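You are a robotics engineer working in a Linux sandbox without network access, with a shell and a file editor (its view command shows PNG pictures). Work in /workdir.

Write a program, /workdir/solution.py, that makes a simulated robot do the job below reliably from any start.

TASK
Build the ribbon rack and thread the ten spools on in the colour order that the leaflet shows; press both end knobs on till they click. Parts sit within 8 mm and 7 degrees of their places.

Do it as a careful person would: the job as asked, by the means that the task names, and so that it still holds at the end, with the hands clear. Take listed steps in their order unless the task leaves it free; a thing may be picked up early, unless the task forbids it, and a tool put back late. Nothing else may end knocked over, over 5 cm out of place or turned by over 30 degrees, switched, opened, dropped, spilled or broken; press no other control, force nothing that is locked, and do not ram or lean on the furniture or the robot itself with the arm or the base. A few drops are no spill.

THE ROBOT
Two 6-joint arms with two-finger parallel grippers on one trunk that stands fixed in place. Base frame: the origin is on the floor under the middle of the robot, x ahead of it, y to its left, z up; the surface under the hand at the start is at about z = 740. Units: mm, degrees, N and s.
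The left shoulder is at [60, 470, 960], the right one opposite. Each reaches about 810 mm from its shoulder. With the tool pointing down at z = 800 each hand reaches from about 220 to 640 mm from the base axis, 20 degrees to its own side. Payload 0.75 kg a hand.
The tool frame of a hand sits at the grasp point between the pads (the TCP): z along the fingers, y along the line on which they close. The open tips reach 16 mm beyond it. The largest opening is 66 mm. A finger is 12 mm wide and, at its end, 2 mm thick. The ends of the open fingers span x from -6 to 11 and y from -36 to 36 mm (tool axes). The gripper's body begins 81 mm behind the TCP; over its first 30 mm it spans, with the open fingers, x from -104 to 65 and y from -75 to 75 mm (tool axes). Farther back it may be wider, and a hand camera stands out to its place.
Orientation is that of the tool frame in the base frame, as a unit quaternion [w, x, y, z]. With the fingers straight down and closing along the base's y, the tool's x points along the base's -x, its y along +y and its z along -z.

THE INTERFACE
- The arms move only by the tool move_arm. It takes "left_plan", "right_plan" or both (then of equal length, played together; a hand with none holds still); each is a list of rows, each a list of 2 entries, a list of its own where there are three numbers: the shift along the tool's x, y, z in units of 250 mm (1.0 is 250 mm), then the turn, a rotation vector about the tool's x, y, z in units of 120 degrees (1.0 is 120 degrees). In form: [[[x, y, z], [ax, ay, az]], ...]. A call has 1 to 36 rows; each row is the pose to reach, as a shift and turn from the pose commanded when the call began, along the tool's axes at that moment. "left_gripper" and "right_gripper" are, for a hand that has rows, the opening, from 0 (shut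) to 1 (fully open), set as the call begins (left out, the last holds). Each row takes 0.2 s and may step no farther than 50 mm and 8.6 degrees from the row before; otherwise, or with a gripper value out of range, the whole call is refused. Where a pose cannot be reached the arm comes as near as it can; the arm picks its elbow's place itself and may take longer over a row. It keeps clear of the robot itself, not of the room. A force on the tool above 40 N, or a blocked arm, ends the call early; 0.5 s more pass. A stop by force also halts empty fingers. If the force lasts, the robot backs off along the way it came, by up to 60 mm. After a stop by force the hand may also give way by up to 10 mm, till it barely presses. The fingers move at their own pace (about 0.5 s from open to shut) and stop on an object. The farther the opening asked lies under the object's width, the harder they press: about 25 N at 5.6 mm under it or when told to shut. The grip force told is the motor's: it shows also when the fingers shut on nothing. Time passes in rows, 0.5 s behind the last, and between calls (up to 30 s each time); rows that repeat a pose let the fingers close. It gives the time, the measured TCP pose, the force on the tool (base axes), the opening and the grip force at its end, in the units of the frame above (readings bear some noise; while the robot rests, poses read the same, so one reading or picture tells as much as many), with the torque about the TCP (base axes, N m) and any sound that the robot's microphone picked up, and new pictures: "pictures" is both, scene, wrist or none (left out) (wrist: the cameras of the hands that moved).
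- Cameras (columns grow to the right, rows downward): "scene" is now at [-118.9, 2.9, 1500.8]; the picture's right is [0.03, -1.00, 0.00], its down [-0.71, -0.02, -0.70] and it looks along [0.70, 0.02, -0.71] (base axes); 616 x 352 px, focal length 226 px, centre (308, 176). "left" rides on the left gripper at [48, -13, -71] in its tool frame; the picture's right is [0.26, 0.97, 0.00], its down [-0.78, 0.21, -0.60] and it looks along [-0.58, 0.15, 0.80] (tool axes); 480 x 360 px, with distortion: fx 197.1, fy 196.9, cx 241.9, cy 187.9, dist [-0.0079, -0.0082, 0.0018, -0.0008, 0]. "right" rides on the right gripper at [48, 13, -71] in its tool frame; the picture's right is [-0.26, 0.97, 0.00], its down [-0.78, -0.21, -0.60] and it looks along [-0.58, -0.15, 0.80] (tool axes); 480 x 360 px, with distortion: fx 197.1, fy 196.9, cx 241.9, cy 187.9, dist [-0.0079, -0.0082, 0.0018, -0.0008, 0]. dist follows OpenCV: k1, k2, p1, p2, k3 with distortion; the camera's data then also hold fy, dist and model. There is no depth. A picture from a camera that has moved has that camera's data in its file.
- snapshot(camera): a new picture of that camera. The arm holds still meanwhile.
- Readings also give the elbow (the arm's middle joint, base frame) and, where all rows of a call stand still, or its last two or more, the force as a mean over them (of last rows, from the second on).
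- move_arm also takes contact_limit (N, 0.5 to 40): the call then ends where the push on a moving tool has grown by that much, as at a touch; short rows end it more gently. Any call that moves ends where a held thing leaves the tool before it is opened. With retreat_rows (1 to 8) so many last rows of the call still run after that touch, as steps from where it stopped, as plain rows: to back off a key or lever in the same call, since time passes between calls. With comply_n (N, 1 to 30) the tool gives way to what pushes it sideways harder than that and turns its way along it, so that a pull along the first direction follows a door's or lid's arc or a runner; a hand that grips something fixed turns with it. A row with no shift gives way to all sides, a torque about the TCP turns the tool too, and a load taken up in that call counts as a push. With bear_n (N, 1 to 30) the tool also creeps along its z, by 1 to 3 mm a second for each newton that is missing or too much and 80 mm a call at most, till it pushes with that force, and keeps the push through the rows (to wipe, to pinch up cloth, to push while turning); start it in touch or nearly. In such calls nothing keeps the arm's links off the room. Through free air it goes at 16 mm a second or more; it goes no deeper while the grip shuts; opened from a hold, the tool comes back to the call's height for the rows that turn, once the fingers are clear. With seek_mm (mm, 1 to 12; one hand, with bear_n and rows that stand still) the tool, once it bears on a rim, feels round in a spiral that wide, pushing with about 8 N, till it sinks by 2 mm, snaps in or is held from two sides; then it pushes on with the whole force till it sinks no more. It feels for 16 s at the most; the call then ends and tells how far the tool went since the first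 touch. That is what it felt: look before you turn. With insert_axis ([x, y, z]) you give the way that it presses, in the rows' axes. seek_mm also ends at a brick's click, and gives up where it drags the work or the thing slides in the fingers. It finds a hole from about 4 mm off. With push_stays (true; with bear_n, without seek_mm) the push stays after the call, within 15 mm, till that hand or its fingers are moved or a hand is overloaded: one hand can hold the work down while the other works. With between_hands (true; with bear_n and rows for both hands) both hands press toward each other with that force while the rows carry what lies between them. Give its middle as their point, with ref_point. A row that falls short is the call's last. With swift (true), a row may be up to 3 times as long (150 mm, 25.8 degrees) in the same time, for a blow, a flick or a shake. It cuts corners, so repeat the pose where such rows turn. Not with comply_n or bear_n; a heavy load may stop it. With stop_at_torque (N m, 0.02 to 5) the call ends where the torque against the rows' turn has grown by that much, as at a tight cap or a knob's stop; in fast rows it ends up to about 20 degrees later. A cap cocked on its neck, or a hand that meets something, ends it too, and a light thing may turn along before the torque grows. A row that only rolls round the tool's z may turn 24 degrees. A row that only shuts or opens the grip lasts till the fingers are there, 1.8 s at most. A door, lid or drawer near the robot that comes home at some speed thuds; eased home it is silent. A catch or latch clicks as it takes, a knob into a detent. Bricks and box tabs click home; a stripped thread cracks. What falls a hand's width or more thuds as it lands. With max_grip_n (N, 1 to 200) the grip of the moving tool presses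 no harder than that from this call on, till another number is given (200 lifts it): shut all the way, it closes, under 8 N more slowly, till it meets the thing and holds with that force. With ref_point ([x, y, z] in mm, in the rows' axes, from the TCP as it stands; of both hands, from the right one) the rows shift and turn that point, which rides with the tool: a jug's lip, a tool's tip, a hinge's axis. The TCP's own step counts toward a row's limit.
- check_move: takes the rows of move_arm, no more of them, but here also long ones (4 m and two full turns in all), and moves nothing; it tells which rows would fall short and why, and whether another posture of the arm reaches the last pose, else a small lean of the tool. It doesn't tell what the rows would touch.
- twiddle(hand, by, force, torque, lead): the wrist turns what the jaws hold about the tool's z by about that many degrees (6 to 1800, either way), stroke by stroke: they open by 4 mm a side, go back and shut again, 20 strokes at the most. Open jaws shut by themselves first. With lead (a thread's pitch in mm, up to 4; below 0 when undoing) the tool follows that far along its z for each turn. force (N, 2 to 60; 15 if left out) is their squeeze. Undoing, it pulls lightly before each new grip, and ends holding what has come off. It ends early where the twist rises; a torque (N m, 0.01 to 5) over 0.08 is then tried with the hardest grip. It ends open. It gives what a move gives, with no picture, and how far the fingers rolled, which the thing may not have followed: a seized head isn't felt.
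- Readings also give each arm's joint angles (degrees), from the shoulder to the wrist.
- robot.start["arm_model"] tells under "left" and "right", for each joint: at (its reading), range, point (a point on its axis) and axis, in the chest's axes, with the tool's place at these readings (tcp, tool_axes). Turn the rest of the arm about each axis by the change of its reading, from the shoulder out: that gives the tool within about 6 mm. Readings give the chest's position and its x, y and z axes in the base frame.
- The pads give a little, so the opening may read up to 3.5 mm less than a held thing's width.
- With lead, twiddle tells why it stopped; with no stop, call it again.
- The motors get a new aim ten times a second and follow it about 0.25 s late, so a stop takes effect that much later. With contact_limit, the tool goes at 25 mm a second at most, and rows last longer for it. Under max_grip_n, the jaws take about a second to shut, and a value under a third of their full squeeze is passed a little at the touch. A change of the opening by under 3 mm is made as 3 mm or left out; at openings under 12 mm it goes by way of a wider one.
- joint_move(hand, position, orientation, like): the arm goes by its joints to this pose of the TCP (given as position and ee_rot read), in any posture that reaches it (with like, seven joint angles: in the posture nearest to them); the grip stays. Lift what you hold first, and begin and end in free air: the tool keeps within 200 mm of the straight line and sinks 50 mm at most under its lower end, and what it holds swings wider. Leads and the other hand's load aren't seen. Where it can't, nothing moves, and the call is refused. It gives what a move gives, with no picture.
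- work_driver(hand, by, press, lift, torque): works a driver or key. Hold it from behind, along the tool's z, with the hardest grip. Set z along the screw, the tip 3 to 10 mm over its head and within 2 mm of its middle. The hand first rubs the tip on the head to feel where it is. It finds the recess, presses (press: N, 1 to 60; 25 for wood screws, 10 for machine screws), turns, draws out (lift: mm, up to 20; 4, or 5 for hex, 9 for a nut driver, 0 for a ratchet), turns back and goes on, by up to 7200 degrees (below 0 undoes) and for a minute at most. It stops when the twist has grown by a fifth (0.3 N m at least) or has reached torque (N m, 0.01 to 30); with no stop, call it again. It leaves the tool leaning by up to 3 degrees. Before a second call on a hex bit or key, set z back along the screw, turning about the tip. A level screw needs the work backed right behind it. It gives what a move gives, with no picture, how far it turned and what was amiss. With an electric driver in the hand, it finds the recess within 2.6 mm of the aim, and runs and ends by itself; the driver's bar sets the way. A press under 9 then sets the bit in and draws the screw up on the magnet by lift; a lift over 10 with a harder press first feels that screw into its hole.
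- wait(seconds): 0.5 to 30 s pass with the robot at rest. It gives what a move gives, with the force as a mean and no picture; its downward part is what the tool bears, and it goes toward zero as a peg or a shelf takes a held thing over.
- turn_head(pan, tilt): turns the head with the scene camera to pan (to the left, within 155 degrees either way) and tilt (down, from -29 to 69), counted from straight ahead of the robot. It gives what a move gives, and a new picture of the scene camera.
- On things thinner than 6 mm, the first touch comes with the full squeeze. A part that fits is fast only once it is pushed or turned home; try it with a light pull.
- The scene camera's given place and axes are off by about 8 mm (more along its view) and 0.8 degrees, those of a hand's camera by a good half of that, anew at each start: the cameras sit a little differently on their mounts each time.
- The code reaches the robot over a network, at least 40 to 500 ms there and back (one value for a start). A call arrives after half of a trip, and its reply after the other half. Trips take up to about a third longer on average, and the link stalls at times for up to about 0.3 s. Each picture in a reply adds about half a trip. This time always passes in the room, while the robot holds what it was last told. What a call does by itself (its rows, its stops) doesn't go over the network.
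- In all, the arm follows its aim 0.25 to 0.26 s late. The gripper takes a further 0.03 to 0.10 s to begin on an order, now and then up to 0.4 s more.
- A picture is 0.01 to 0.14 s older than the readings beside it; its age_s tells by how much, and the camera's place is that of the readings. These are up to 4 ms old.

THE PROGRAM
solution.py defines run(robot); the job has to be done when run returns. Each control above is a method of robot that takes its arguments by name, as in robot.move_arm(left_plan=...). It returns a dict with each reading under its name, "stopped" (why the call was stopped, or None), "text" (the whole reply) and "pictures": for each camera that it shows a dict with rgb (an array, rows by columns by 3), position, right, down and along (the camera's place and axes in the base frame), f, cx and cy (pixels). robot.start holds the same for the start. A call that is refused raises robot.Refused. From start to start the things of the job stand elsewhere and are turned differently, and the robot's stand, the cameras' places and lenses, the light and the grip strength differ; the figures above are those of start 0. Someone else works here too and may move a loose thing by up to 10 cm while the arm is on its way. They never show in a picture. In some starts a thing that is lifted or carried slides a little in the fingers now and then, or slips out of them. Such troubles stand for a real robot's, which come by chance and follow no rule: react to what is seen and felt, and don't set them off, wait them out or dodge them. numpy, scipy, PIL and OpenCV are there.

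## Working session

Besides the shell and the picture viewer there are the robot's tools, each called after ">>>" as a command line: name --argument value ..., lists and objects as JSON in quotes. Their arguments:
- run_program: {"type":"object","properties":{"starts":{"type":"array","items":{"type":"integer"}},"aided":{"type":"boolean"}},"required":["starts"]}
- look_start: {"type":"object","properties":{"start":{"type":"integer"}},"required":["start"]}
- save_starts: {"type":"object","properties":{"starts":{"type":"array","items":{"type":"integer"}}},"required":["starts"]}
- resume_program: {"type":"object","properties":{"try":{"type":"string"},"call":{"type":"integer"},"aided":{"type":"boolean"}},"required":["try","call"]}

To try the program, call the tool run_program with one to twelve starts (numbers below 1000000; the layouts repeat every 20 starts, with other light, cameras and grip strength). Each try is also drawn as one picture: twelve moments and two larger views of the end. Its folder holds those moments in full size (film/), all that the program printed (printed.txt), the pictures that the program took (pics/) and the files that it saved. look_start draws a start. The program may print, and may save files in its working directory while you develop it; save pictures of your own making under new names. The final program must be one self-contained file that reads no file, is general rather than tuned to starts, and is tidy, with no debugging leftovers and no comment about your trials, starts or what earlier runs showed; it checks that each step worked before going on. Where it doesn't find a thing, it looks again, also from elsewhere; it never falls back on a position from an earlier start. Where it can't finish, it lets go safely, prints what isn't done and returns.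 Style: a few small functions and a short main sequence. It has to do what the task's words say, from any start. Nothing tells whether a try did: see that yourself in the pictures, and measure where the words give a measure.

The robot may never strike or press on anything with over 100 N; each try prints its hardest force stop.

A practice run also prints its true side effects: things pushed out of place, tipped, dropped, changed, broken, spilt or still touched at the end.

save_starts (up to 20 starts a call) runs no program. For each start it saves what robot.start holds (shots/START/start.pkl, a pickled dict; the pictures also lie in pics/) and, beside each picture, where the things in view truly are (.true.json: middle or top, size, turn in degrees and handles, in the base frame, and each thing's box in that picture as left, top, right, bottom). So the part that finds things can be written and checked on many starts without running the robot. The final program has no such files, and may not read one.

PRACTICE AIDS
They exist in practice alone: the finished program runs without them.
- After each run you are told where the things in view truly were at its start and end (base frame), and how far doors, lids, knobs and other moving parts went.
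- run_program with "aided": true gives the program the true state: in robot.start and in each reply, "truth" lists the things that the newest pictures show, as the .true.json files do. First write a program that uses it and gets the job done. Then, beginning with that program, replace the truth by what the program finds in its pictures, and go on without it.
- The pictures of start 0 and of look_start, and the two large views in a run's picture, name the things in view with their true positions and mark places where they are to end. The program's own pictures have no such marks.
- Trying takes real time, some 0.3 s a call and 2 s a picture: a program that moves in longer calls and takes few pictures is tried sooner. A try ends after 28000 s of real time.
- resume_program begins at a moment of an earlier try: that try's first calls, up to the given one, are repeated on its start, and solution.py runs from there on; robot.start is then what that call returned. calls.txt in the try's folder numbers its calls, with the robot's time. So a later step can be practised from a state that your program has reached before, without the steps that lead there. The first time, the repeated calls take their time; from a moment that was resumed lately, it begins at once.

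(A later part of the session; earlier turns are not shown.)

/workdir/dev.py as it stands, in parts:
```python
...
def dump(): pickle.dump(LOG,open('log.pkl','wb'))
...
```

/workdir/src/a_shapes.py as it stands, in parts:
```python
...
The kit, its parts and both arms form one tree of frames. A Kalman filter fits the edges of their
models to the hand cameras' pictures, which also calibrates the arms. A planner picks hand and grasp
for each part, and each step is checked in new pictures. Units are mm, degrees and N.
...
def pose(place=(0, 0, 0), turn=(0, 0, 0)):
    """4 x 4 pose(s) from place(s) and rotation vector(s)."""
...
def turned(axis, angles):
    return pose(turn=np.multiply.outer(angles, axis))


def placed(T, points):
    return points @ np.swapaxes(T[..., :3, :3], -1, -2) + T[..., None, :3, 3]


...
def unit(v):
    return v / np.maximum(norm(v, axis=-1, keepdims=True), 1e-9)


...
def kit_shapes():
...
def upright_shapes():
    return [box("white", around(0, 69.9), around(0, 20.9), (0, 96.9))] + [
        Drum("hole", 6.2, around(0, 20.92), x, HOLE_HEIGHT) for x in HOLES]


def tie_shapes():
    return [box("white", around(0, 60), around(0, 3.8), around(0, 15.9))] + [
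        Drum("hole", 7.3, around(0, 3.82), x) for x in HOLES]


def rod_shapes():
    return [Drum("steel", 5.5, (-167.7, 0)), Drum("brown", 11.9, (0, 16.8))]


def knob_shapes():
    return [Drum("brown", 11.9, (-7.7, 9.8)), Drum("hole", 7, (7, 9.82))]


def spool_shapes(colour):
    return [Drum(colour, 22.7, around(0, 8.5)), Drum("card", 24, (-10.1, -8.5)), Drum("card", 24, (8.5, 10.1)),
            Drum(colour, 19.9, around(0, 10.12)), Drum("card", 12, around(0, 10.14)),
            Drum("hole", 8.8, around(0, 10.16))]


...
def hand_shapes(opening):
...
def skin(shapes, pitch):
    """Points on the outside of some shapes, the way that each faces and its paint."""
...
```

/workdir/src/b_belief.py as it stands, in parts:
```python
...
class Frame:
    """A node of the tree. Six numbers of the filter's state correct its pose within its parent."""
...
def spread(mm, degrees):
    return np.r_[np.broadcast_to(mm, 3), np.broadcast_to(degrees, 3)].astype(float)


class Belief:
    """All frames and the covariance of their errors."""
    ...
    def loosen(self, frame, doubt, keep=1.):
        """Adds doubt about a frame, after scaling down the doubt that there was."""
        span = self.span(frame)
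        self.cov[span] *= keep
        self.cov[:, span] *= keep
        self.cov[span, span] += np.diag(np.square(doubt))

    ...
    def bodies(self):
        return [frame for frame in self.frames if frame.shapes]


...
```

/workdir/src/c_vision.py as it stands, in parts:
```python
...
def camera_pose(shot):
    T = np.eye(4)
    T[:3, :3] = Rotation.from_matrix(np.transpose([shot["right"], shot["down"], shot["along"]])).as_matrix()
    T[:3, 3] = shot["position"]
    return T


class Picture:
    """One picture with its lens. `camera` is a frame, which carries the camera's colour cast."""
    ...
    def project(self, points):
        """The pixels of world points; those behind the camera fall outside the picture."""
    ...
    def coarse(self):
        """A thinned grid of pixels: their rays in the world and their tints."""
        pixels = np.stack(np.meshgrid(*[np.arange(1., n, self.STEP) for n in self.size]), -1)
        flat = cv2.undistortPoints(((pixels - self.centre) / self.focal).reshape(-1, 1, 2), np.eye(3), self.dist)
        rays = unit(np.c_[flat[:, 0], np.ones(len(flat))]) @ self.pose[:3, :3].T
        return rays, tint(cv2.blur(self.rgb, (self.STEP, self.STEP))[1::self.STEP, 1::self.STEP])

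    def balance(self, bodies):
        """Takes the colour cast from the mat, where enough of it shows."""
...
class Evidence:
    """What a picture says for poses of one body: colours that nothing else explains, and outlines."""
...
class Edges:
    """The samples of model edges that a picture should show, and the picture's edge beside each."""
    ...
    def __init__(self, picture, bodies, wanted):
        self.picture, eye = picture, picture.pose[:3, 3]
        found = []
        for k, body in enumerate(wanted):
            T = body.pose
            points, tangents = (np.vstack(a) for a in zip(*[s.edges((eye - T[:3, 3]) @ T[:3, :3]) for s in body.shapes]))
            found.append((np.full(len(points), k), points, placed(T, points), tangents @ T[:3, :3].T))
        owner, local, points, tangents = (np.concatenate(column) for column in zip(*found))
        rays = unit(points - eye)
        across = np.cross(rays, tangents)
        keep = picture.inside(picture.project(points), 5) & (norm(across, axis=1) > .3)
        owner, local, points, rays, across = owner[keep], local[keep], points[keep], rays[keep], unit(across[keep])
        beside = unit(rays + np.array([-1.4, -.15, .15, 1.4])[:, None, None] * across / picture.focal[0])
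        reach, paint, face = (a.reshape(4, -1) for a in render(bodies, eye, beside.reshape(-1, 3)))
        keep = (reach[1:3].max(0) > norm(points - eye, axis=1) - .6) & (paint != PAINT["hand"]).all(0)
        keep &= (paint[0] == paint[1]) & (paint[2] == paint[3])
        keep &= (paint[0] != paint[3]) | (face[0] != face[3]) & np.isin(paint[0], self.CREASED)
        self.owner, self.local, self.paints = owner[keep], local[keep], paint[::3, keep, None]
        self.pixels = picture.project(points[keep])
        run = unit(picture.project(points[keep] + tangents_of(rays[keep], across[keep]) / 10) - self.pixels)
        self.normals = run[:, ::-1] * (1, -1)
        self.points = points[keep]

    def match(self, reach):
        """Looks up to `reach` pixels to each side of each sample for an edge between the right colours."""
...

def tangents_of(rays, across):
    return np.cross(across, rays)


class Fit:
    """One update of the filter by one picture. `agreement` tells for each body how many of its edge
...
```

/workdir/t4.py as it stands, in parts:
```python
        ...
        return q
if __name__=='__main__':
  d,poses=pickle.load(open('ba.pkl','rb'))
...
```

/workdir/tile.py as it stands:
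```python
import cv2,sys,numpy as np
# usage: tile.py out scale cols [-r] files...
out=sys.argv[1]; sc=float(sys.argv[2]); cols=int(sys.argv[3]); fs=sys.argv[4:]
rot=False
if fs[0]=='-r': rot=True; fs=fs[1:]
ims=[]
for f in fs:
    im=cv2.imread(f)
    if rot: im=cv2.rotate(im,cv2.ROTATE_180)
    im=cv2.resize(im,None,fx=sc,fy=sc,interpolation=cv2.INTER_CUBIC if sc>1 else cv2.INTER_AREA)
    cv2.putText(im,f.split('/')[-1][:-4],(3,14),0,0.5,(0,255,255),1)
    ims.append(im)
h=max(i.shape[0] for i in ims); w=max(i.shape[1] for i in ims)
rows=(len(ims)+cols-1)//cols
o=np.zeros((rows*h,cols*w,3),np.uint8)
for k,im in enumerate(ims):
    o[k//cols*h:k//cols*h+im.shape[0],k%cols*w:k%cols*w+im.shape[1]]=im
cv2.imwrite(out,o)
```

```bash
cd /workdir && cat > src/d_arm.py <<'E'


# ---------------------------------------------------------------- the arms

UPPER_ARM, FOREARM, WRIST = np.array([59.55, 0, 299.95]), 300, 199.75
JOINT_AXES = np.array([Z, Y, Y, X, Y, X])
LINKS = [np.eye(4), np.eye(4), pose(UPPER_ARM, -90 * Y), np.eye(4), pose(FOREARM * X), np.eye(4)]
TOOL = pose(WRIST * X, 90 * Y)
LOWEST, HIGHEST = np.array([(-100, -50, 24, -168, 14, -168), (100, 66, 150, 168, 118, 168)])
LEVERS = np.array([9, 9, 6, 2.5, 3.5, 1.5])  # about how many mm a degree of each joint counts for
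OPEN = 66


def chain(angles):
    """The frames of the six joints and of the tool, seen from the shoulder."""
    frames, T = [], np.eye(4)
    for link, axis, turn in zip(LINKS, JOINT_AXES, np.moveaxis(angles, -1, 0)):
        T = T @ link @ turned(axis, turn)
        frames.append(T)
    return frames + [T @ TOOL]


def joint_angles(T):
    """The inverse of chain, elbow up and wrist bent forward. Too far a pose gets a straight elbow."""
    T = T @ inv(TOOL)
    x, y, z = np.moveaxis(T[..., :3, 3], -1, 0)
    upper, offset = norm(UPPER_ARM), np.arctan2(*UPPER_ARM[::2])
    span = np.minimum(norm(T[..., :3, 3], axis=-1), upper + FOREARM - 1e-6)
    rise = np.arccos(np.clip((upper ** 2 + span ** 2 - FOREARM ** 2) / (2 * upper * span), -1, 1))
    bend = np.arccos(np.clip((span ** 2 - upper ** 2 - FOREARM ** 2) / (2 * upper * FOREARM), -1, 1))
    arm = np.degrees([np.arctan2(y, x), np.arctan2(np.hypot(x, y), z) - rise - offset, bend + offset])
    W = inv(turned(Z, arm[0]) @ turned(Y, arm[1] + arm[2] - 90)) @ T
    wrist = [np.arctan2(W[..., 1, 0], -W[..., 2, 0]), np.arccos(np.clip(W[..., 0, 0], -1, 1)),
             np.arctan2(W[..., 0, 1], W[..., 0, 2])]
    return np.moveaxis(np.concatenate([arm, np.degrees(wrist)]), 0, -1)


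def strain(angles):
    """0 for an easy posture, growing toward the joints' limits and infinite beyond them."""
    room = np.minimum(angles - LOWEST, HIGHEST - angles)
    return np.where(room.min(-1) < 0, np.inf, (np.maximum(1 - room / (10, 8, 25, 30, 20, 20), 0) ** 2).sum(-1))


def between(A, B, count):
    """Poses on the straight way from A to B, without A."""
    steps = np.linspace(0, 1, count + 1)[1:, None] * gap(B, A)
    return A @ pose(steps[:, :3], steps[:, 3:])


def friction(angles, direction):
    """How far each joint's command is expected to lie ahead of the joint, while it moves one way."""
    load = norm(chain(angles)[4][..., :2, 3], axis=-1, keepdims=True) / 400 - 1
    return ((0, -.3, 0, 0, 0, 0) + load * (0, -.9, 0, 0, 0, 0)
            + direction * ((.27, .68, .4, .15, .2, .2) + load * (0, .3, 0, 0, 0, 0)))


class Joints(Frame):
    """The tool where the joints place it. The filter corrects the joints' zeros."""

    def __init__(self, name, parent):
        super().__init__(name, parent)
        self.angles, self.zeros = np.zeros((2, 6))

    def twists(self):
        frames = self.parent.pose @ self.frames
        return np.transpose([twists(T)[:, 3:] @ axis for T, axis in zip(frames, JOINT_AXES)])

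    def correct(self, step):
        self.zeros = self.zeros + step
        self.frames = np.array(chain(self.angles + self.zeros))
        self.local = self.frames[-1]


class Arm:
    """One arm: its frames in the belief, and moves that make up for the friction of its joints."""
    PLAY = spread(.7, .25)

    def __init__(self, robot, side, belief):
        self.robot, self.side, self.belief = robot, side, belief
        model, chest = robot.start["arm_model"][side], np.array(robot.start["chest position"])
        self.origin = pose(chest + model["point"][1])
        self.shoulder = belief.add(Frame(side + " shoulder", None, self.origin), spread(4, .3))
        self.joints = belief.add(Joints(side + " joints", self.shoulder), (1, 1, 1, 2.5, 3, 4))
        self.tool = belief.add(Frame(side + " hand", self.joints), self.PLAY)
        self.mount = inv(self.read_pose(robot.start)) @ camera_pose(robot.start["pictures"][side])
        self.camera = belief.add(Frame(side + " camera", self.tool, self.mount), spread(2, .45))
        self.camera.cast = None
        self.learned, self.direction = np.zeros((3, 6)), np.zeros(6, int)
        self.read(robot.start)
        self.command = self.aim = self.angles

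    @property
    def angles(self):
        return self.joints.angles

    def read_pose(self, reply):
        turn = Rotation.from_quat(np.roll(reply[self.side + "_ee_rot"], -1)).as_rotvec(degrees=True)
        return pose(reply[self.side + "_position"], turn)

    def read(self, reply):
        shot = reply["pictures"].get(self.side)
        T = camera_pose(shot) @ inv(self.mount) if shot else self.read_pose(reply)
        angles = joint_angles(inv(self.origin) @ T)
        keep = np.exp(-norm((angles - self.angles) * LEVERS) / 300 - .01)
        self.tool.correct((keep - 1) * gap(self.tool.local, np.eye(4)))
        self.belief.loosen(self.tool, self.PLAY * np.sqrt(1 - keep ** 2), keep)
        self.joints.angles = angles
        self.joints.correct(0)
        self.opening, self.force = reply[self.side + "_opening"], np.array(reply[self.side + "_contact_force"])
        self.tool.shapes, self.shot = hand_shapes(round(self.opening)), shot

    def angles_for(self, T):
        """The joint readings at which the tool truly stands at T."""
        return joint_angles(inv(self.shoulder.pose) @ T @ inv(self.tool.local)) - self.joints.zeros

    def pose_at(self, angles):
        return self.shoulder.pose @ chain(angles + self.joints.zeros)[-1] @ self.tool.local

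    def synchronise(self):
        """Commands the present posture outright, so that the commanded pose is known."""
        T = self.origin @ chain(self.angles)[-1]
        self.command = self.aim = self.angles
        self.read(self.robot.joint_move(hand=self.side, position=T[:3, 3].tolist(),
                                        orientation=np.roll(Rotation.from_matrix(T[:3, :3]).as_quat(), 1).tolist()))

    def commands(self, path):
        """The path with each joint's friction added, by the way in which that joint is moving."""
        lag, last, commands = self.command - self.angles, self.angles, []
        self.moved = np.zeros(6, bool)
        for angles in path:
            moving = abs(angles - last) * LEVERS > .25
            self.direction = np.where(moving, np.sign(angles - last), self.direction).astype(int)
            self.moved |= moving
            ahead = friction(angles, self.direction) + self.learned[self.direction, range(6)]
            lag, last = np.where(self.moved, ahead, lag), np.where(moving, angles, last)
            commands.append(last + lag)
        return commands

    def send(self, commands, opening=None, look=False, **options):
        """Plays joint commands as rows. Returns the last reply."""
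        poses = [chain(self.command)[-1]]
        for T in chain(np.array(commands))[-1]:
            step = gap(T, poses[-1])
            poses += list(between(poses[-1], T, int(max(norm(step[:3]) / 48, norm(step[3:]) / 8.3)) + 1))
        if opening is not None:
            options[self.side + "_gripper"] = float(np.clip(opening / OPEN, 0, 1))
        for first in range(0, len(poses) - 1, 36):
            steps = [gap(T, poses[first]) for T in poses[first + 1:first + 37]]
            options[self.side + "_plan"] = [[(s[:3] / 250).tolist(), (s[3:] / 120).tolist()] for s in steps]
            if look and first + 37 >= len(poses):
                options["pictures"] = "wrist"
            reply = self.robot.move_arm(**options)
            self.read(reply)
            self.command = joint_angles(poses[first + len(steps)])
            if reply["stopped"] or "out of reach" in reply["text"]:
                self.command = self.angles
                return False
        return True

    def follow(self, path, **options):
        """Goes along postures through free air and learns the friction from where it ends."""
        self.aim = path[-1]
        arrived = self.send(self.commands(path), **options)
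        if arrived:
            lag = self.command - self.angles - friction(self.angles, self.direction)
            self.learned[self.direction[self.moved], self.moved] = np.clip(lag[self.moved], -1, 1)
        return arrived

    def line(self, T, pace=25):
        """The postures of a straight move to T, at `pace` mm a row."""
        step = gap(T, self.tool.pose)
        return self.angles_for(between(self.tool.pose, T, int(max(norm(step[:3]), 4 * norm(step[3:])) / pace) + 1))

    def glide(self, postures, pace=40):
        """The postures of a move by the joints through some postures, eased at both ends."""
        corners = np.array([self.angles, *postures])
        way = np.r_[0, np.cumsum(norm(np.diff(corners, axis=0) * np.maximum(LEVERS, 4.5), axis=1) + 1e-6)]
        share = np.linspace(0, 1, int(1.3 * way[-1] / pace) + 2)[1:]
        along = way[-1] * (share - .1 * np.sin(2 * np.pi * share))
        return np.transpose([np.interp(along, way, joint) for joint in corners.T])
E
cat > src/e_bench.py <<'E'


# ---------------------------------------------------------------- the bench

class Failure(Exception):
    """A step did not work out."""


class Part(Frame):
    def __init__(self, name, parent, local, shapes):
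        super().__init__(name, parent, local, shapes)
        size = np.ptp(np.vstack([shape.corners for shape in shapes]), axis=0)
        self.skin = skin(shapes, np.sqrt(size @ np.roll(size, 1) / 130))
        self.seen = False


class Bench:
    """The robot, the kit and what is known about them."""

    def __init__(self, robot):
        self.robot, self.belief = robot, Belief()
        self.arms = [Arm(robot, side, self.belief) for side in ("left", "right")]
        self.kit = self.belief.add(Part("kit", None, pose((0, 0, TABLE_HEIGHT + MAT_THICKNESS)), kit_shapes()),
                                   spread(0, 0))
        self.parts, self.pictures = [], []
        self.upright = self.add("upright", UPRIGHT_HOME, upright_shapes())
        self.tie = self.add("tie bar", TIE_HOME, tie_shapes())
        self.rods = [self.add("rod", home, rod_shapes()) for home in ROD_HOMES]
        self.knobs = [self.add("knob", home, knob_shapes()) for home in KNOB_HOMES]
        self.spools = {colour: self.add(colour + " spool", (*home, 23.4), spool_shapes(colour))
                       for colour, home in SPOOL_HOMES.items()}
        self.upright.shapes = self.tie.shapes = ()

    def add(self, name, home, shapes):
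        self.parts.append(self.belief.add(Part(name, self.kit, pose(home), shapes), spread(1, (1, .01, 1))))
        return self.parts[-1]

    def observe(self, shot, camera):
        """Updates the belief from a picture."""
        picture = Picture(shot, camera)
        if picture.cast is None:
            picture.cast = np.median(picture.coarse()[1], axis=(0, 1))
            picture.balance(self.belief.bodies())
        fit = Fit(self.belief, picture, [body for body in [self.kit] + self.parts if body.shapes])
        fit.run()
        picture.balance(self.belief.bodies())
        self.pictures.append(picture)
        return fit

    def look(self, arm):
        """Updates the belief from the arm's camera."""
        return self.observe(arm.shot or self.robot.snapshot(camera=arm.side)["pictures"][arm.side], arm.camera)

    def find_kit(self):
        """Finds the mat with its base in a picture of the head's camera."""
        shot = self.robot.turn_head(pan=0, tilt=55)["pictures"]["scene"]
        camera = self.belief.add(Frame("head camera", None, camera_pose(shot)), spread((7, 7, 12), .8))
        camera.cast = None
        picture = Picture(shot, camera)
        picture.cast = np.median(picture.coarse()[1], axis=(0, 1)) * (1, 1, 1)
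        evidence = Evidence(picture, self.kit, [arm.tool for arm in self.arms])
        grid = np.array(list(itertools.product(range(350, 750, 20), range(-200, 500, 20), [self.kit.pose[2, 3]])))
        poses = np.concatenate([pose(grid, yaw * Z) for yaw in (-12, 0, 12)])
        self.belief.put(self.kit, poses[evidence.colour(poses)[0].argmax()], spread((10, 10, 2), (.2, .2, 5)))
        return self.observe(shot, camera)

    def park(self, arm):
        arm.follow(arm.glide([np.array([0, -15, 105, 0, 85, 0.])]))

    def viewpoints(self, arm, target, distance):
        """Tool poses whose camera sees a point from this far, clear of the fingers."""
        sight = unit(arm.camera.local[:3, :3] @ (0, -.25, 1))
        turns = np.array(list(itertools.product(range(0, 360, 15), range(-60, 31, 10), (-20, 0, 20))))
        poses = turned(Z, turns[:, 0]) @ turned(Y, 180 + turns[:, 1]) @ turned(X, turns[:, 2])
        return pose(target) @ poses @ pose(-arm.camera.local[:3, 3] - distance * sight)
E
cat > src/z_main.py <<'E'


def run(robot):
    bench = Bench(robot)
    for arm in bench.arms:
        arm.synchronise()
        bench.park(arm)
    bench.find_kit()
    rng = np.random.default_rng(1)
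    for arm, spots in zip(bench.arms, [[(-60, -20), (0, 120), (-100, 130), (40, 130), (-50, 170), (0, 60)], [(-90, -180), (-20, -270), (-120, -260), (0, -100)]]):
        for spot in spots:
            poses = bench.viewpoints(arm, placed(bench.kit.pose, np.array([[*spot, 0.]]))[0], 290)
            q = arm.angles_for(poses)
            cost = strain(q) + rng.uniform(0, 1, len(q)) + 100 * (poses[:, 2, 3] < 915) + norm(q - arm.angles, axis=1) / 1000
            arm.follow(arm.glide([q[cost.argmin()]]), look=True)
            bench.look(arm)
            for k in range(3):
                arm.follow([arm.aim])
        bench.park(arm)
E
cat > build.sh <<'E'
#!/bin/sh
cd /workdir && cat src/[a-z]_*.py > main.py && python -c "import main"
E
chmod +x build.sh; ./build.sh
cat > devtools.py <<'E'
"""Development helpers: recording, overlays, replay, checkpoints."""
import sys, os, pickle, time, glob, traceback, copy
import numpy as np, cv2
np.set_printoptions(suppress=True, precision=2, linewidth=200)
import re
STD = re.compile(r'^(time|left_|right_|chest|head pan|left joints allow|right joints allow)')
def notes(r): return ' | '.join(l for l in r.get('text', '').split('\n') if not STD.match(l))
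def pack(r):
    r = dict(r); r['pictures'] = {k: dict(p, rgb=cv2.imencode('.png', p['rgb'])[1]) for k, p in r.get('pictures', {}).items()}
    return r
def unpack(r):
    r = dict(r); r['pictures'] = {k: dict(p, rgb=cv2.imdecode(p['rgb'], 1)) for k, p in r.get('pictures', {}).items()}
    return r
class Recorder:
    def __init__(s, robot, first=0):
        s.robot, s.start, s.Refused, s.calls = robot, robot.start, robot.Refused, first
        s.file = open('replies.pkl', 'wb'); pickle.dump(('start', {}, pack(robot.start)), s.file); s.reply = robot.start
    def __getattr__(s, name):
        f = getattr(s.robot, name)
        def call(**kw):
            try: r = f(**kw)
            except s.Refused as e:
                print('REFUSED', name, e); raise
            s.calls += 1; s.reply = r
            pickle.dump((name, kw, pack(r)), s.file); s.file.flush()
            if name != 'snapshot' and (notes(r) or r.get('stopped')): print(f'  [{s.calls}] {name}', {k: v for k, v in kw.items() if 'plan' not in k}, r.get('stopped'), '::', notes(r)[:400])
            return r
        return call
def records(folder):
    f = open(folder + '/replies.pkl', 'rb'); out = []
    while True:
        try: out.append(pickle.load(f))
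        except Exception: return out
def overlay(m, fit, name, s=2):
    p = fit.picture
    im = cv2.resize(p.rgb.astype(np.uint8)[..., ::-1], None, fx=s, fy=s, interpolation=cv2.INTER_CUBIC)
    try:
        e = m.Edges(p, fit.belief.bodies(), fit.wanted); e.match(np.full(len(e.owner), 2.))
        good = (e.weights > 0) & (np.linalg.norm(e.found - e.pixels, axis=1) < 1)
        for u, g in zip(e.pixels, good):
            cv2.circle(im, tuple(np.round(((u + .5) * s - .5) * 16).astype(int)), 14, (0, 255, 0) if g else (0, 0, 255), -1, cv2.LINE_AA, 4)
    except Exception as ex: print('overlay', ex)
    if 'head' not in p.camera.name: im = cv2.rotate(im, cv2.ROTATE_180)
    cv2.imwrite(name, im, [cv2.IMWRITE_JPEG_QUALITY, 88])
def brief(fit):
    return ' '.join(f'{b.name.split()[0]}:{n}/{a:.2f}' for b, (n, a) in fit.agreement.items() if n > 5 and (a < .7 or b.name == 'kit' or 'hand' in getattr(b.parent, 'name', '')))
E
cat > solution.py <<'E'
import sys; sys.path.insert(0, '/workdir')
from devtools import *
import main as m
def run(robot):
    rec = Recorder(robot); os.makedirs('ov', exist_ok=True); lags = []
    observe = m.Bench.observe
    def obs(self, shot, camera):
        t = time.time(); fit = observe(self, shot, camera)
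        print(f'[{rec.calls}] {camera.name} {time.time()-t:.1f}s', brief(fit)); overlay(m, fit, f'ov/{rec.calls:03d}.jpg')
        return fit
    m.Bench.observe = obs
    follow = m.Arm.follow
    def fol(self, path, **kw):
        before = self.angles; ok = follow(self, path, **kw)
        lags.append((self.side, before, self.aim, self.command, self.angles, self.direction.copy(), self.moved.copy(), ok, len(path)))
        pickle.dump(lags, open('lags.pkl', 'wb'))
        return ok
    m.Arm.follow = fol
    m.run(rec)
E
python - <<'E'
import pickle,main as m,numpy as np
np.set_printoptions(suppress=True,precision=2,linewidth=200)
class R: pass
for k in range(20):
    r=R(); r.start=pickle.load(open(f'shots/{k}/start.pkl','rb'))
    b=m.Bench(r)
    print(k,[ (np.array(r.start[a.side+'_position']).round(), (abs(a.angles)-abs(np.delete(r.start[a.side+'_joint angles'],2))).round(1).max(), a.origin[:3,3], a.mount[:3,3].round(1)) for a in b.arms])
E
```

```text
0 [(array([ 322.,  147., 1000.]), np.float64(0.1), array([ 60. , 470.1, 959.8]), array([ 47.6, -12.9, -70.4])), (array([ 276.,  -86., 1076.]), np.float64(0.0), array([  60. , -469.9,  959.8]), array([ 48.6,  12.3, -70.4]))]
1 [(array([ 350.,   46., 1022.]), np.float64(0.1), array([ 60. , 470.2, 960.1]), array([ 48. , -12.6, -70.9])), (array([ 382., -223., 1022.]), np.float64(0.1), array([  60. , -469.8,  960.1]), array([ 47.5,  12.3, -70.3]))]
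2 [(array([ 346.,  235., 1024.]), np.float64(0.1), array([ 60. , 469.9, 960. ]), array([ 47.7, -12.6, -70.5])), (array([342., -83., 964.]), np.float64(0.1), array([  60. , -470.1,  960. ]), array([ 49. ,  12.8, -70.4]))]
3 [(array([388., 155., 965.]), np.float64(0.1), array([ 60. , 470. , 960.2]), array([ 48.3, -12.7, -70.2])), (array([ 323., -144., 1019.]), np.float64(0.0), array([  60. , -470. ,  960.2]), array([ 47.2,  13.2, -70.1]))]
4 [(array([ 336.,  109., 1045.]), np.float64(0.1), array([ 59.9, 469.9, 959.9]), array([ 48.1, -12.5, -70.7])), (array([ 382., -168.,  965.]), np.float64(-0.0), array([  59.9, -470.1,  959.9]), array([ 47.1,  13.1, -70.1]))]
5 [(array([ 388.,  374., 1031.]), np.float64(0.1), array([ 60.2, 470.1, 960.1]), array([ 48.1, -12.4, -70.5])), (array([ 283.,  -51., 1051.]), np.float64(0.1), array([  60.2, -469.9,  960.1]), array([ 47.2,  13.4, -70.2]))]
6 [(array([ 434.,  371., 1015.]), np.float64(0.1), array([ 59.9, 469.9, 959.8]), array([ 47.8, -12.6, -70.5])), (array([350., -20., 964.]), np.float64(0.1), array([  59.9, -470.1,  959.8]), array([ 48.4,  12.4, -70.5]))]
7 [(array([389., 407., 990.]), np.float64(0.2), array([ 60. , 470.1, 960.1]), array([ 48.6, -12.8, -70.3])), (array([350.,   6., 963.]), np.float64(0.3), array([  60. , -469.9,  960.1]), array([ 48. ,  12.2, -70.5]))]
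8 [(array([ 322.,  147., 1031.]), np.float64(0.1), array([ 60., 470., 960.]), array([ 48. , -12.2, -70.4])), (array([ 280.,  -68., 1053.]), np.float64(-0.0), array([  60., -470.,  960.]), array([ 47.5,  12.1, -70.2]))]
9 [(array([364., 205., 989.]), np.float64(0.1), array([ 59.9, 470.2, 960. ]), array([ 47.8, -12.5, -70.7])), (array([ 323., -143.,  990.]), np.float64(0.1), array([  59.9, -469.8,  960. ]), array([ 48.9,  12.5, -70. ]))]
10 [(array([ 357.,  217., 1033.]), np.float64(0.1), array([ 60. , 470.1, 960.1]), array([ 48. , -12.5, -70.5])), (array([ 332., -119., 1008.]), np.float64(0.1), array([  60. , -469.9,  960.1]), array([ 47.5,  12.2, -70.1]))]
11 [(array([ 304.,  182., 1093.]), np.float64(0.1), array([ 59.8, 470.1, 959.9]), array([ 48. , -12.8, -70.5])), (array([ 278.,  -79., 1083.]), np.float64(0.1), array([  59.8, -469.9,  959.9]), array([ 48.3,  13.4, -70.4]))]
12 [(array([ 325.,  140., 1040.]), np.float64(0.1), array([ 60.1, 469.9, 959.9]), array([ 47.8, -12.5, -70.6])), (array([ 310., -171., 1059.]), np.float64(0.1), array([  60.1, -470.1,  959.9]), array([ 48.9,  12.5, -70. ]))]
13 [(array([ 375.,  185., 1014.]), np.float64(0.1), array([ 60.1, 470.1, 960.1]), array([ 48.3, -13. , -70.7])), (array([ 279.,  -72., 1046.]), np.float64(0.1), array([  60.1, -469.9,  960.1]), array([ 47.4,  12.2, -70.3]))]
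14 [(array([ 332.,  120., 1000.]), np.float64(0.1), array([ 60. , 470.1, 960.1]), array([ 47.9, -12.8, -70.6])), (array([ 327., -133., 1023.]), np.float64(0.1), array([  60. , -469.9,  960.1]), array([ 49.1,  12.7, -70.1]))]
15 [(array([ 430.,  384., 1037.]), np.float64(0.1), array([ 60.1, 470.2, 959.9]), array([ 48.1, -12.7, -70.4])), (array([ 287.,  -11., 1039.]), np.float64(0.2), array([  60.1, -469.8,  959.9]), array([ 47.8,  11.6, -70. ]))]
16 [(array([ 370.,  194., 1000.]), np.float64(0.1), array([ 60.2, 470. , 960.1]), array([ 48.2, -12.7, -70.6])), (array([ 278.,  -77., 1080.]), np.float64(0.2), array([  60.2, -470. ,  960.1]), array([ 47.3,  13.6, -70. ]))]
17 [(array([ 270.,  106., 1077.]), np.float64(0.1), array([ 59.9, 470.1, 959.8]), array([ 47.9, -12.9, -70.5])), (array([ 313., -730., 1050.]), np.float64(0.0), array([  59.9, -469.9,  959.8]), array([ 47.3,  13.7, -70. ]))]
18 [(array([ 316.,  160., 1032.]), np.float64(0.1), array([ 60., 470., 960.]), array([ 48.1, -12.6, -70.3])), (array([ 327., -134., 1049.]), np.float64(0.2), array([  60., -470.,  960.]), array([ 47.8,  12.2, -70.1]))]
19 [(array([ 320.,  151., 1011.]), np.float64(0.1), array([ 59.8, 470. , 960.1]), array([ 48.1, -12.6, -70.6])), (array([ 371., -190., 1007.]), np.float64(-0.0), array([  59.8, -470. ,  960.1]), array([ 48.9,  12.6, -70.1]))]
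```

>>> run_program --starts '[0,15]'

```text
start 0: the program ran to its end; ended at 96 s after 47 calls; force stops 0; side effects: none; picture: runs/009_start0/film.png
truly, at the start (base frame, mm): white upright middle [480.0, 251.0, 797.0], turned -90.0 degrees; headed rod middle [342.0, 104.0, 767.0], turned 0.0 degrees; blue ribbon spool middle [471.0, -105.0, 772.0], turned 0.0 degrees; purple ribbon spool middle [388.0, -161.0, 772.0], turned 0.0 degrees; pink ribbon spool middle [554.0, -105.0, 772.0], turned 0.0 degrees; grey ribbon spool middle [388.0, -49.0, 772.0], turned 0.0 degrees; black ribbon spool middle [305.0, -105.0, 772.0], turned 0.0 degrees; headed rod middle [286.0, 104.0, 767.0], turned 0.0 degrees; red ribbon spool middle [554.0, -161.0, 772.0], turned 0.0 degrees; orange ribbon spool middle [305.0, -49.0, 772.0], turned 0.0 degrees; yellow ribbon spool middle [471.0, -161.0, 772.0], turned 0.0 degrees; green ribbon spool middle [305.0, -161.0, 772.0], turned 0.0 degrees; teal ribbon spool middle [388.0, -105.0, 772.0], turned 0.0 degrees; white tie bar middle [400.0, 340.0, 765.0], turned 35.0 degrees; brown end knob middle [325.0, 330.0, 761.0], turned 0.0 degrees; brown end knob middle [325.0, 267.0, 761.0], turned 0.0 degrees
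truly, at the end (base frame, mm): white upright middle [480.0, 251.0, 797.0], turned -90.0 degrees; headed rod middle [342.0, 104.0, 767.0], turned 0.0 degrees; blue ribbon spool middle [471.0, -105.0, 772.0], turned 0.0 degrees; purple ribbon spool middle [388.0, -161.0, 772.0], turned 0.0 degrees; pink ribbon spool middle [554.0, -105.0, 772.0], turned 0.0 degrees; grey ribbon spool middle [388.0, -49.0, 772.0], turned 0.0 degrees; black ribbon spool middle [305.0, -105.0, 772.0], turned 0.0 degrees; headed rod middle [286.0, 104.0, 767.0], turned 0.0 degrees; red ribbon spool middle [554.0, -161.0, 772.0], turned 0.0 degrees; orange ribbon spool middle [305.0, -49.0, 772.0], turned 0.0 degrees; yellow ribbon spool middle [471.0, -161.0, 772.0], turned 0.0 degrees; green ribbon spool middle [305.0, -161.0, 772.0], turned 0.0 degrees; teal ribbon spool middle [388.0, -105.0, 772.0], turned 0.0 degrees; white tie bar middle [400.0, 340.0, 765.0], turned 35.0 degrees; brown end knob middle [325.0, 330.0, 761.0], turned 0.0 degrees; brown end knob middle [325.0, 267.0, 761.0], turned 0.0 degrees
[5] head camera 0.3s kit:1668/0.29 rod:148/0.35 rod:147/0.29 knob:27/0.41 knob:27/0.41 green:23/0.22 black:31/0.23 orange:33/0.42 purple:24/0.25 teal:22/0.23 grey:25/0.16 yellow:20/0.20 blue:14/0.36 red:18/0.22 pink:12/0.33
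[6] left camera 0.3s kit:926/0.24 rod:121/0.28 rod:115/0.39 grey:23/0.13 yellow:70/0.24 blue:87/0.20 red:64/0.23 pink:55/0.09
[10] left camera 0.4s kit:940/0.33 rod:74/0.16 rod:115/0.23 knob:47/0.06 pink:45/0.24
[14] left camera 0.3s kit:1045/0.36 rod:150/0.32 rod:146/0.20 knob:37/0.00 knob:30/0.00 orange:77/0.14 teal:27/0.30 grey:84/0.07
[18] left camera 0.4s kit:823/0.39 rod:15/0.00 rod:43/0.00 knob:22/0.18 knob:27/0.22 yellow:36/0.53 blue:42/0.17 red:46/0.57 pink:53/0.11
[22] left camera 0.4s kit:704/0.34 rod:95/0.29 rod:101/0.25 knob:22/0.23 knob:22/0.27
[26] left camera 0.3s kit:968/0.23 rod:108/0.18 rod:132/0.19 knob:33/0.06 blue:34/0.15 red:42/0.52 pink:52/0.21
[31] right camera 0.3s kit:936/0.33 rod:47/0.11 rod:154/0.18 green:67/0.13 black:64/0.23 orange:84/0.12 purple:66/0.12 teal:85/0.00 grey:92/0.23 blue:33/0.15
[35] right camera 0.3s kit:839/0.21 rod:14/0.00 rod:79/0.24 green:42/0.38 black:87/0.22 orange:79/0.20 purple:69/0.29 teal:69/0.13 grey:73/0.15 yellow:67/0.27 blue:69/0.01 red:9/0.33 pink:23/0.04
[39] right camera 0.3s kit:1106/0.40 rod:70/0.00 rod:142/0.04 knob:12/0.00 knob:23/0.26 green:67/0.01 black:96/0.24 orange:97/0.20 purple:72/0.12 teal:79/0.18 grey:72/0.29 yellow:34/0.06 blue:53/0.25 red:27/0.22 pink:40/0.33
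[43] right camera 0.3s kit:991/0.23 rod:153/0.01 rod:13/0.00 knob:21/0.29 knob:21/0.38 purple:80/0.21 teal:73/0.18 grey:82/0.18 yellow:100/0.26 blue:59/0.14

start 15: the program ran to its end; ended at 79 s after 47 calls; force stops 0; side effects: none; picture: runs/009_start15/film.png
truly, at the start (base frame, mm): white upright middle [480.0, 351.0, 797.0], turned -90.0 degrees; headed rod middle [342.0, 204.0, 767.0], turned 0.0 degrees; blue ribbon spool middle [471.0, -5.0, 772.0], turned 0.0 degrees; purple ribbon spool middle [388.0, -61.0, 772.0], turned 0.0 degrees; pink ribbon spool middle [554.0, -5.0, 772.0], turned 0.0 degrees; grey ribbon spool middle [388.0, 51.0, 772.0], turned 0.0 degrees; black ribbon spool middle [305.0, -5.0, 772.0], turned 0.0 degrees; headed rod middle [286.0, 204.0, 767.0], turned 0.0 degrees; red ribbon spool middle [554.0, -61.0, 772.0], turned 0.0 degrees; orange ribbon spool middle [305.0, 51.0, 772.0], turned 0.0 degrees; yellow ribbon spool middle [471.0, -61.0, 772.0], turned 0.0 degrees; green ribbon spool middle [305.0, -61.0, 772.0], turned 0.0 degrees; teal ribbon spool middle [388.0, -5.0, 772.0], turned 0.0 degrees; white tie bar middle [448.0, 493.0, 753.0], turned 104.0 degrees; brown end knob middle [325.0, 430.0, 761.0], turned 0.0 degrees; brown end knob middle [325.0, 367.0, 761.0], turned 0.0 degrees
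truly, at the end (base frame, mm): white upright middle [480.0, 351.0, 797.0], turned -90.0 degrees; headed rod middle [342.0, 204.0, 767.0], turned 0.0 degrees; blue ribbon spool middle [471.0, -5.0, 772.0], turned 0.0 degrees; purple ribbon spool middle [388.0, -61.0, 772.0], turned 0.0 degrees; pink ribbon spool middle [554.0, -5.0, 772.0], turned 0.0 degrees; grey ribbon spool middle [388.0, 51.0, 772.0], turned 0.0 degrees; black ribbon spool middle [305.0, -5.0, 772.0], turned 0.0 degrees; headed rod middle [286.0, 204.0, 767.0], turned 0.0 degrees; red ribbon spool middle [554.0, -61.0, 772.0], turned 0.0 degrees; orange ribbon spool middle [305.0, 51.0, 772.0], turned 0.0 degrees; yellow ribbon spool middle [471.0, -61.0, 772.0], turned 0.0 degrees; green ribbon spool middle [305.0, -61.0, 772.0], turned 0.0 degrees; teal ribbon spool middle [388.0, -5.0, 772.0], turned 0.0 degrees; white tie bar middle [448.0, 493.0, 753.0], turned 104.0 degrees; brown end knob middle [325.0, 430.0, 761.0], turned 0.0 degrees; brown end knob middle [325.0, 367.0, 761.0], turned 0.0 degrees
[5] head camera 0.3s kit:1671/0.30 rod:144/0.31 rod:144/0.32 knob:32/0.09 knob:30/0.03 green:23/0.09 black:30/0.37 orange:28/0.00 purple:14/0.36 teal:28/0.39 grey:26/0.00 red:24/0.42
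[6] left camera 0.3s kit:938/0.16 rod:100/0.36 rod:118/0.25 purple:38/0.39 teal:51/0.24 grey:74/0.14 yellow:75/0.36 blue:89/0.16 red:55/0.42 pink:62/0.23
[10] left camera 0.3s kit:851/0.27 rod:91/0.30 rod:122/0.27 knob:23/0.00 pink:11/0.00
[14] left camera 0.3s kit:806/0.30 rod:18/0.06 rod:55/0.00 knob:28/0.00 knob:24/0.17
[18] left camera 0.3s kit:835/0.32 rod:10/0.00 rod:38/0.00 knob:24/0.00 knob:10/0.00 yellow:54/0.28 blue:70/0.27 red:49/0.33 pink:63/0.08
[22] left camera 0.3s kit:757/0.30 rod:81/0.17 rod:118/0.24 knob:29/0.17 knob:29/0.00
[26] left camera 0.4s kit:971/0.23 rod:71/0.06 rod:107/0.20 knob:43/0.09 yellow:50/0.50 blue:71/0.06 red:45/0.31 pink:67/0.10
[31] right camera 0.4s kit:1236/0.28 rod:150/0.09 rod:17/0.00 knob:14/0.00 green:67/0.28 black:102/0.21 orange:116/0.14 purple:64/0.20 teal:106/0.16 grey:119/0.03 yellow:72/0.24 blue:8/0.00 red:17/0.06
[35] right camera 0.3s kit:1256/0.24 rod:142/0.25 rod:118/0.20 knob:9/0.00 green:75/0.31 orange:33/0.15 purple:78/0.31 teal:65/0.17 grey:84/0.00 yellow:19/0.26 blue:36/0.03 pink:15/0.07
[39] right camera 0.4s kit:1520/0.22 rod:144/0.30 rod:143/0.31 knob:28/0.00 knob:27/0.59 green:85/0.21 black:87/0.07 orange:99/0.14 purple:24/0.04 teal:74/0.16 grey:69/0.23 yellow:22/0.09 blue:40/0.00 red:20/0.00 pink:17/0.29
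[43] right camera 0.3s kit:1036/0.22 rod:160/0.03 knob:24/0.46 knob:22/0.14 purple:80/0.20 teal:63/0.10 grey:71/0.23 yellow:99/0.19 blue:63/0.14
```

```bash
cd /workdir && python - <<'E'
s=open('src/c_vision.py').read()
s=s.replace('''        run = unit(picture.project(points[keep] + tangents_of(rays[keep], across[keep]) / 10) - self.pixels)
        self.normals = run[:, ::-1] * (1, -1)
        self.points = points[keep]
''','''        run = unit(picture.project(points[keep] + np.cross(across[keep], rays[keep]) / 10) - self.pixels)
        self.normals = run[:, ::-1] * (-1, 1)
''')
s=s.replace('''def tangents_of(rays, across):
    return np.cross(across, rays)


''','')
open('src/c_vision.py','w').write(s)
E
./build.sh
cat > replay.py <<'E'
import sys,json; from devtools import *
import main as m
class Fake:
    def __init__(s,start): s.start=start; s.next=None
    def turn_head(s,**k): return s.next
def replay(folder,draw=False,verbose=True,hook=None):
    R=records(folder); rob=Fake(unpack(R[0][2])); b=m.Bench(rob); os.makedirs('view/ov',exist_ok=True)
    for k,(name,kw,r) in enumerate(R):
        if not k: continue
        r=unpack(r); fit=None; t=time.time()
        if name=='turn_head': rob.next=r; fit=b.find_kit()
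        for a in b.arms:
            if a.side+'_plan' in kw or kw.get('hand')==a.side:
                a.read(r)
                if a.shot: fit=b.look(a)
        if fit:
            if verbose: print(k,fit.picture.camera.name,f'{time.time()-t:.1f}s',brief(fit),'play',[m.gap(a.tool.local,np.eye(4)) for a in b.arms if a.camera is fit.picture.camera])
            if draw: overlay(m,fit,f'view/ov/{k:03d}.jpg')
            if hook: hook(k,b,fit)
    return b
if __name__=='__main__':
    b=replay(sys.argv[1],True)
    print('kit',m.gap(b.kit.pose,np.eye(4)))
    for a in b.arms: print(a.joints.zeros,m.gap(a.shoulder.local,a.origin),m.gap(a.camera.local,a.mount),a.camera.cast)
    for p in b.parts: print(p.name,m.gap(p.local,np.eye(4)))
E
python replay.py runs/009_start0
```

```text
5 head camera 0.5s kit:1718/0.83 knob:31/0.58 knob:31/0.65 purple:24/0.54 grey:23/0.70 play []
6 left camera 0.3s kit:940/0.79 rod:114/0.62 rod:119/0.61 grey:24/0.42 yellow:73/0.56 blue:81/0.58 pink:57/0.56 play [array([-0.06, -0.04, -0.02, -0.03,  0.02, -0.02])]
10 left camera 0.2s kit:919/0.64 knob:50/0.60 red:35/0.46 pink:47/0.45 play [array([-0.08, -0.17,  0.09,  0.01,  0.03, -0.09])]
14 left camera 0.2s kit:1054/0.90 rod:141/0.55 rod:136/0.63 knob:28/0.43 knob:32/0.41 teal:15/0.60 grey:69/0.59 play [array([-0.21, -0.14, -0.3 ,  0.05, -0.02,  0.04])]
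18 left camera 0.2s kit:837/0.87 knob:25/0.68 knob:11/0.36 yellow:52/0.65 blue:69/0.62 pink:52/0.33 play [array([-0.22, -0.01,  0.41,  0.04,  0.02,  0.04])]
22 left camera 0.1s kit:669/0.84 knob:23/0.61 play [array([-0.36,  0.14, -0.04, -0.06, -0.08,  0.1 ])]
26 left camera 0.2s kit:940/0.66 knob:25/0.64 yellow:19/0.32 blue:43/0.53 pink:62/0.40 play [array([-0.1 , -0.29,  0.05, -0.1 ,  0.04, -0.07])]
31 right camera 0.3s kit:966/0.87 rod:31/0.61 black:73/0.29 orange:69/0.10 purple:66/0.09 play [array([-0.02, -0.04, -0.01, -0.01,  0.02, -0.01])]
35 right camera 0.2s kit:861/0.93 green:24/0.50 purple:55/0.60 yellow:46/0.57 blue:71/0.66 red:12/0.67 play [array([-0.14, -0.19, -0.01, -0.04,  0.08,  0.02])]
39 right camera 0.2s kit:1100/0.93 rod:50/0.68 pink:43/0.40 play [array([-0.  ,  0.23,  0.12,  0.04,  0.06, -0.08])]
43 right camera 0.2s kit:1017/0.90 orange:13/0.62 play [array([ 0.  ,  0.18,  0.16, -0.01,  0.09, -0.01])]
kit [477.5  151.98 749.06   0.01  -0.01  -0.65]
[-0.81 -0.14  0.28  1.53 -2.08 -3.93] [-0.66 -3.25  1.68 -0.1   0.19 -0.07] [ 0.04  2.27  1.58 -0.49 -0.01 -0.08] [-0.   -0.01  4.69]
[-0.47  0.28 -0.08 -0.83  1.69 -2.6 ] [ 1.39  0.26 -0.7   0.01  0.06 -0.04] [-1.45 -0.62 -0.09  0.14  0.03  0.06] [-0.1   0.05  4.66]
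upright [ 4.8 93.2  0.   0.   0.   0. ]
tie bar [  4.8 176.   16.    0.    0.    0. ]
rod [-133.57   21.44   17.75    0.22    0.      0.13]
rod [-189.7    21.25   17.95    0.15    0.      0.14]
knob [-150.32  109.1    11.38    0.2    -0.     -0.62]
knob [-150.32  171.42   11.68   -0.83   -0.     -0.1 ]
green spool [-169.56 -319.35   24.14   -0.3     0.08   -0.  ]
black spool [-170.03 -262.89   23.21   -0.19   -0.04   -0.03]
orange spool [-169.89 -206.93   23.44   -0.26    0.02   -0.31]
purple spool [ -86.93 -319.19   22.79   -0.15   -0.     -0.12]
teal spool [ -86.92 -263.18   23.55   -0.44   -0.     -0.09]
grey spool [ -86.98 -207.15   24.01   -0.27   -0.01    0.01]
yellow spool [  -3.85 -319.21   23.12    0.12   -0.     -0.11]
blue spool [  -4.34 -263.45   23.65   -0.7    -0.     -0.37]
red spool [  78.59 -319.19   23.98    0.09    0.      0.22]
pink spool [  78.27 -264.29   23.89   -0.37   -0.     -0.22]
```

```bash
cd /workdir && python tile.py view/a.png 0.9 2 view/ov/0{06,10,14,26,31,35}.jpg
```

```text
(no output)
```

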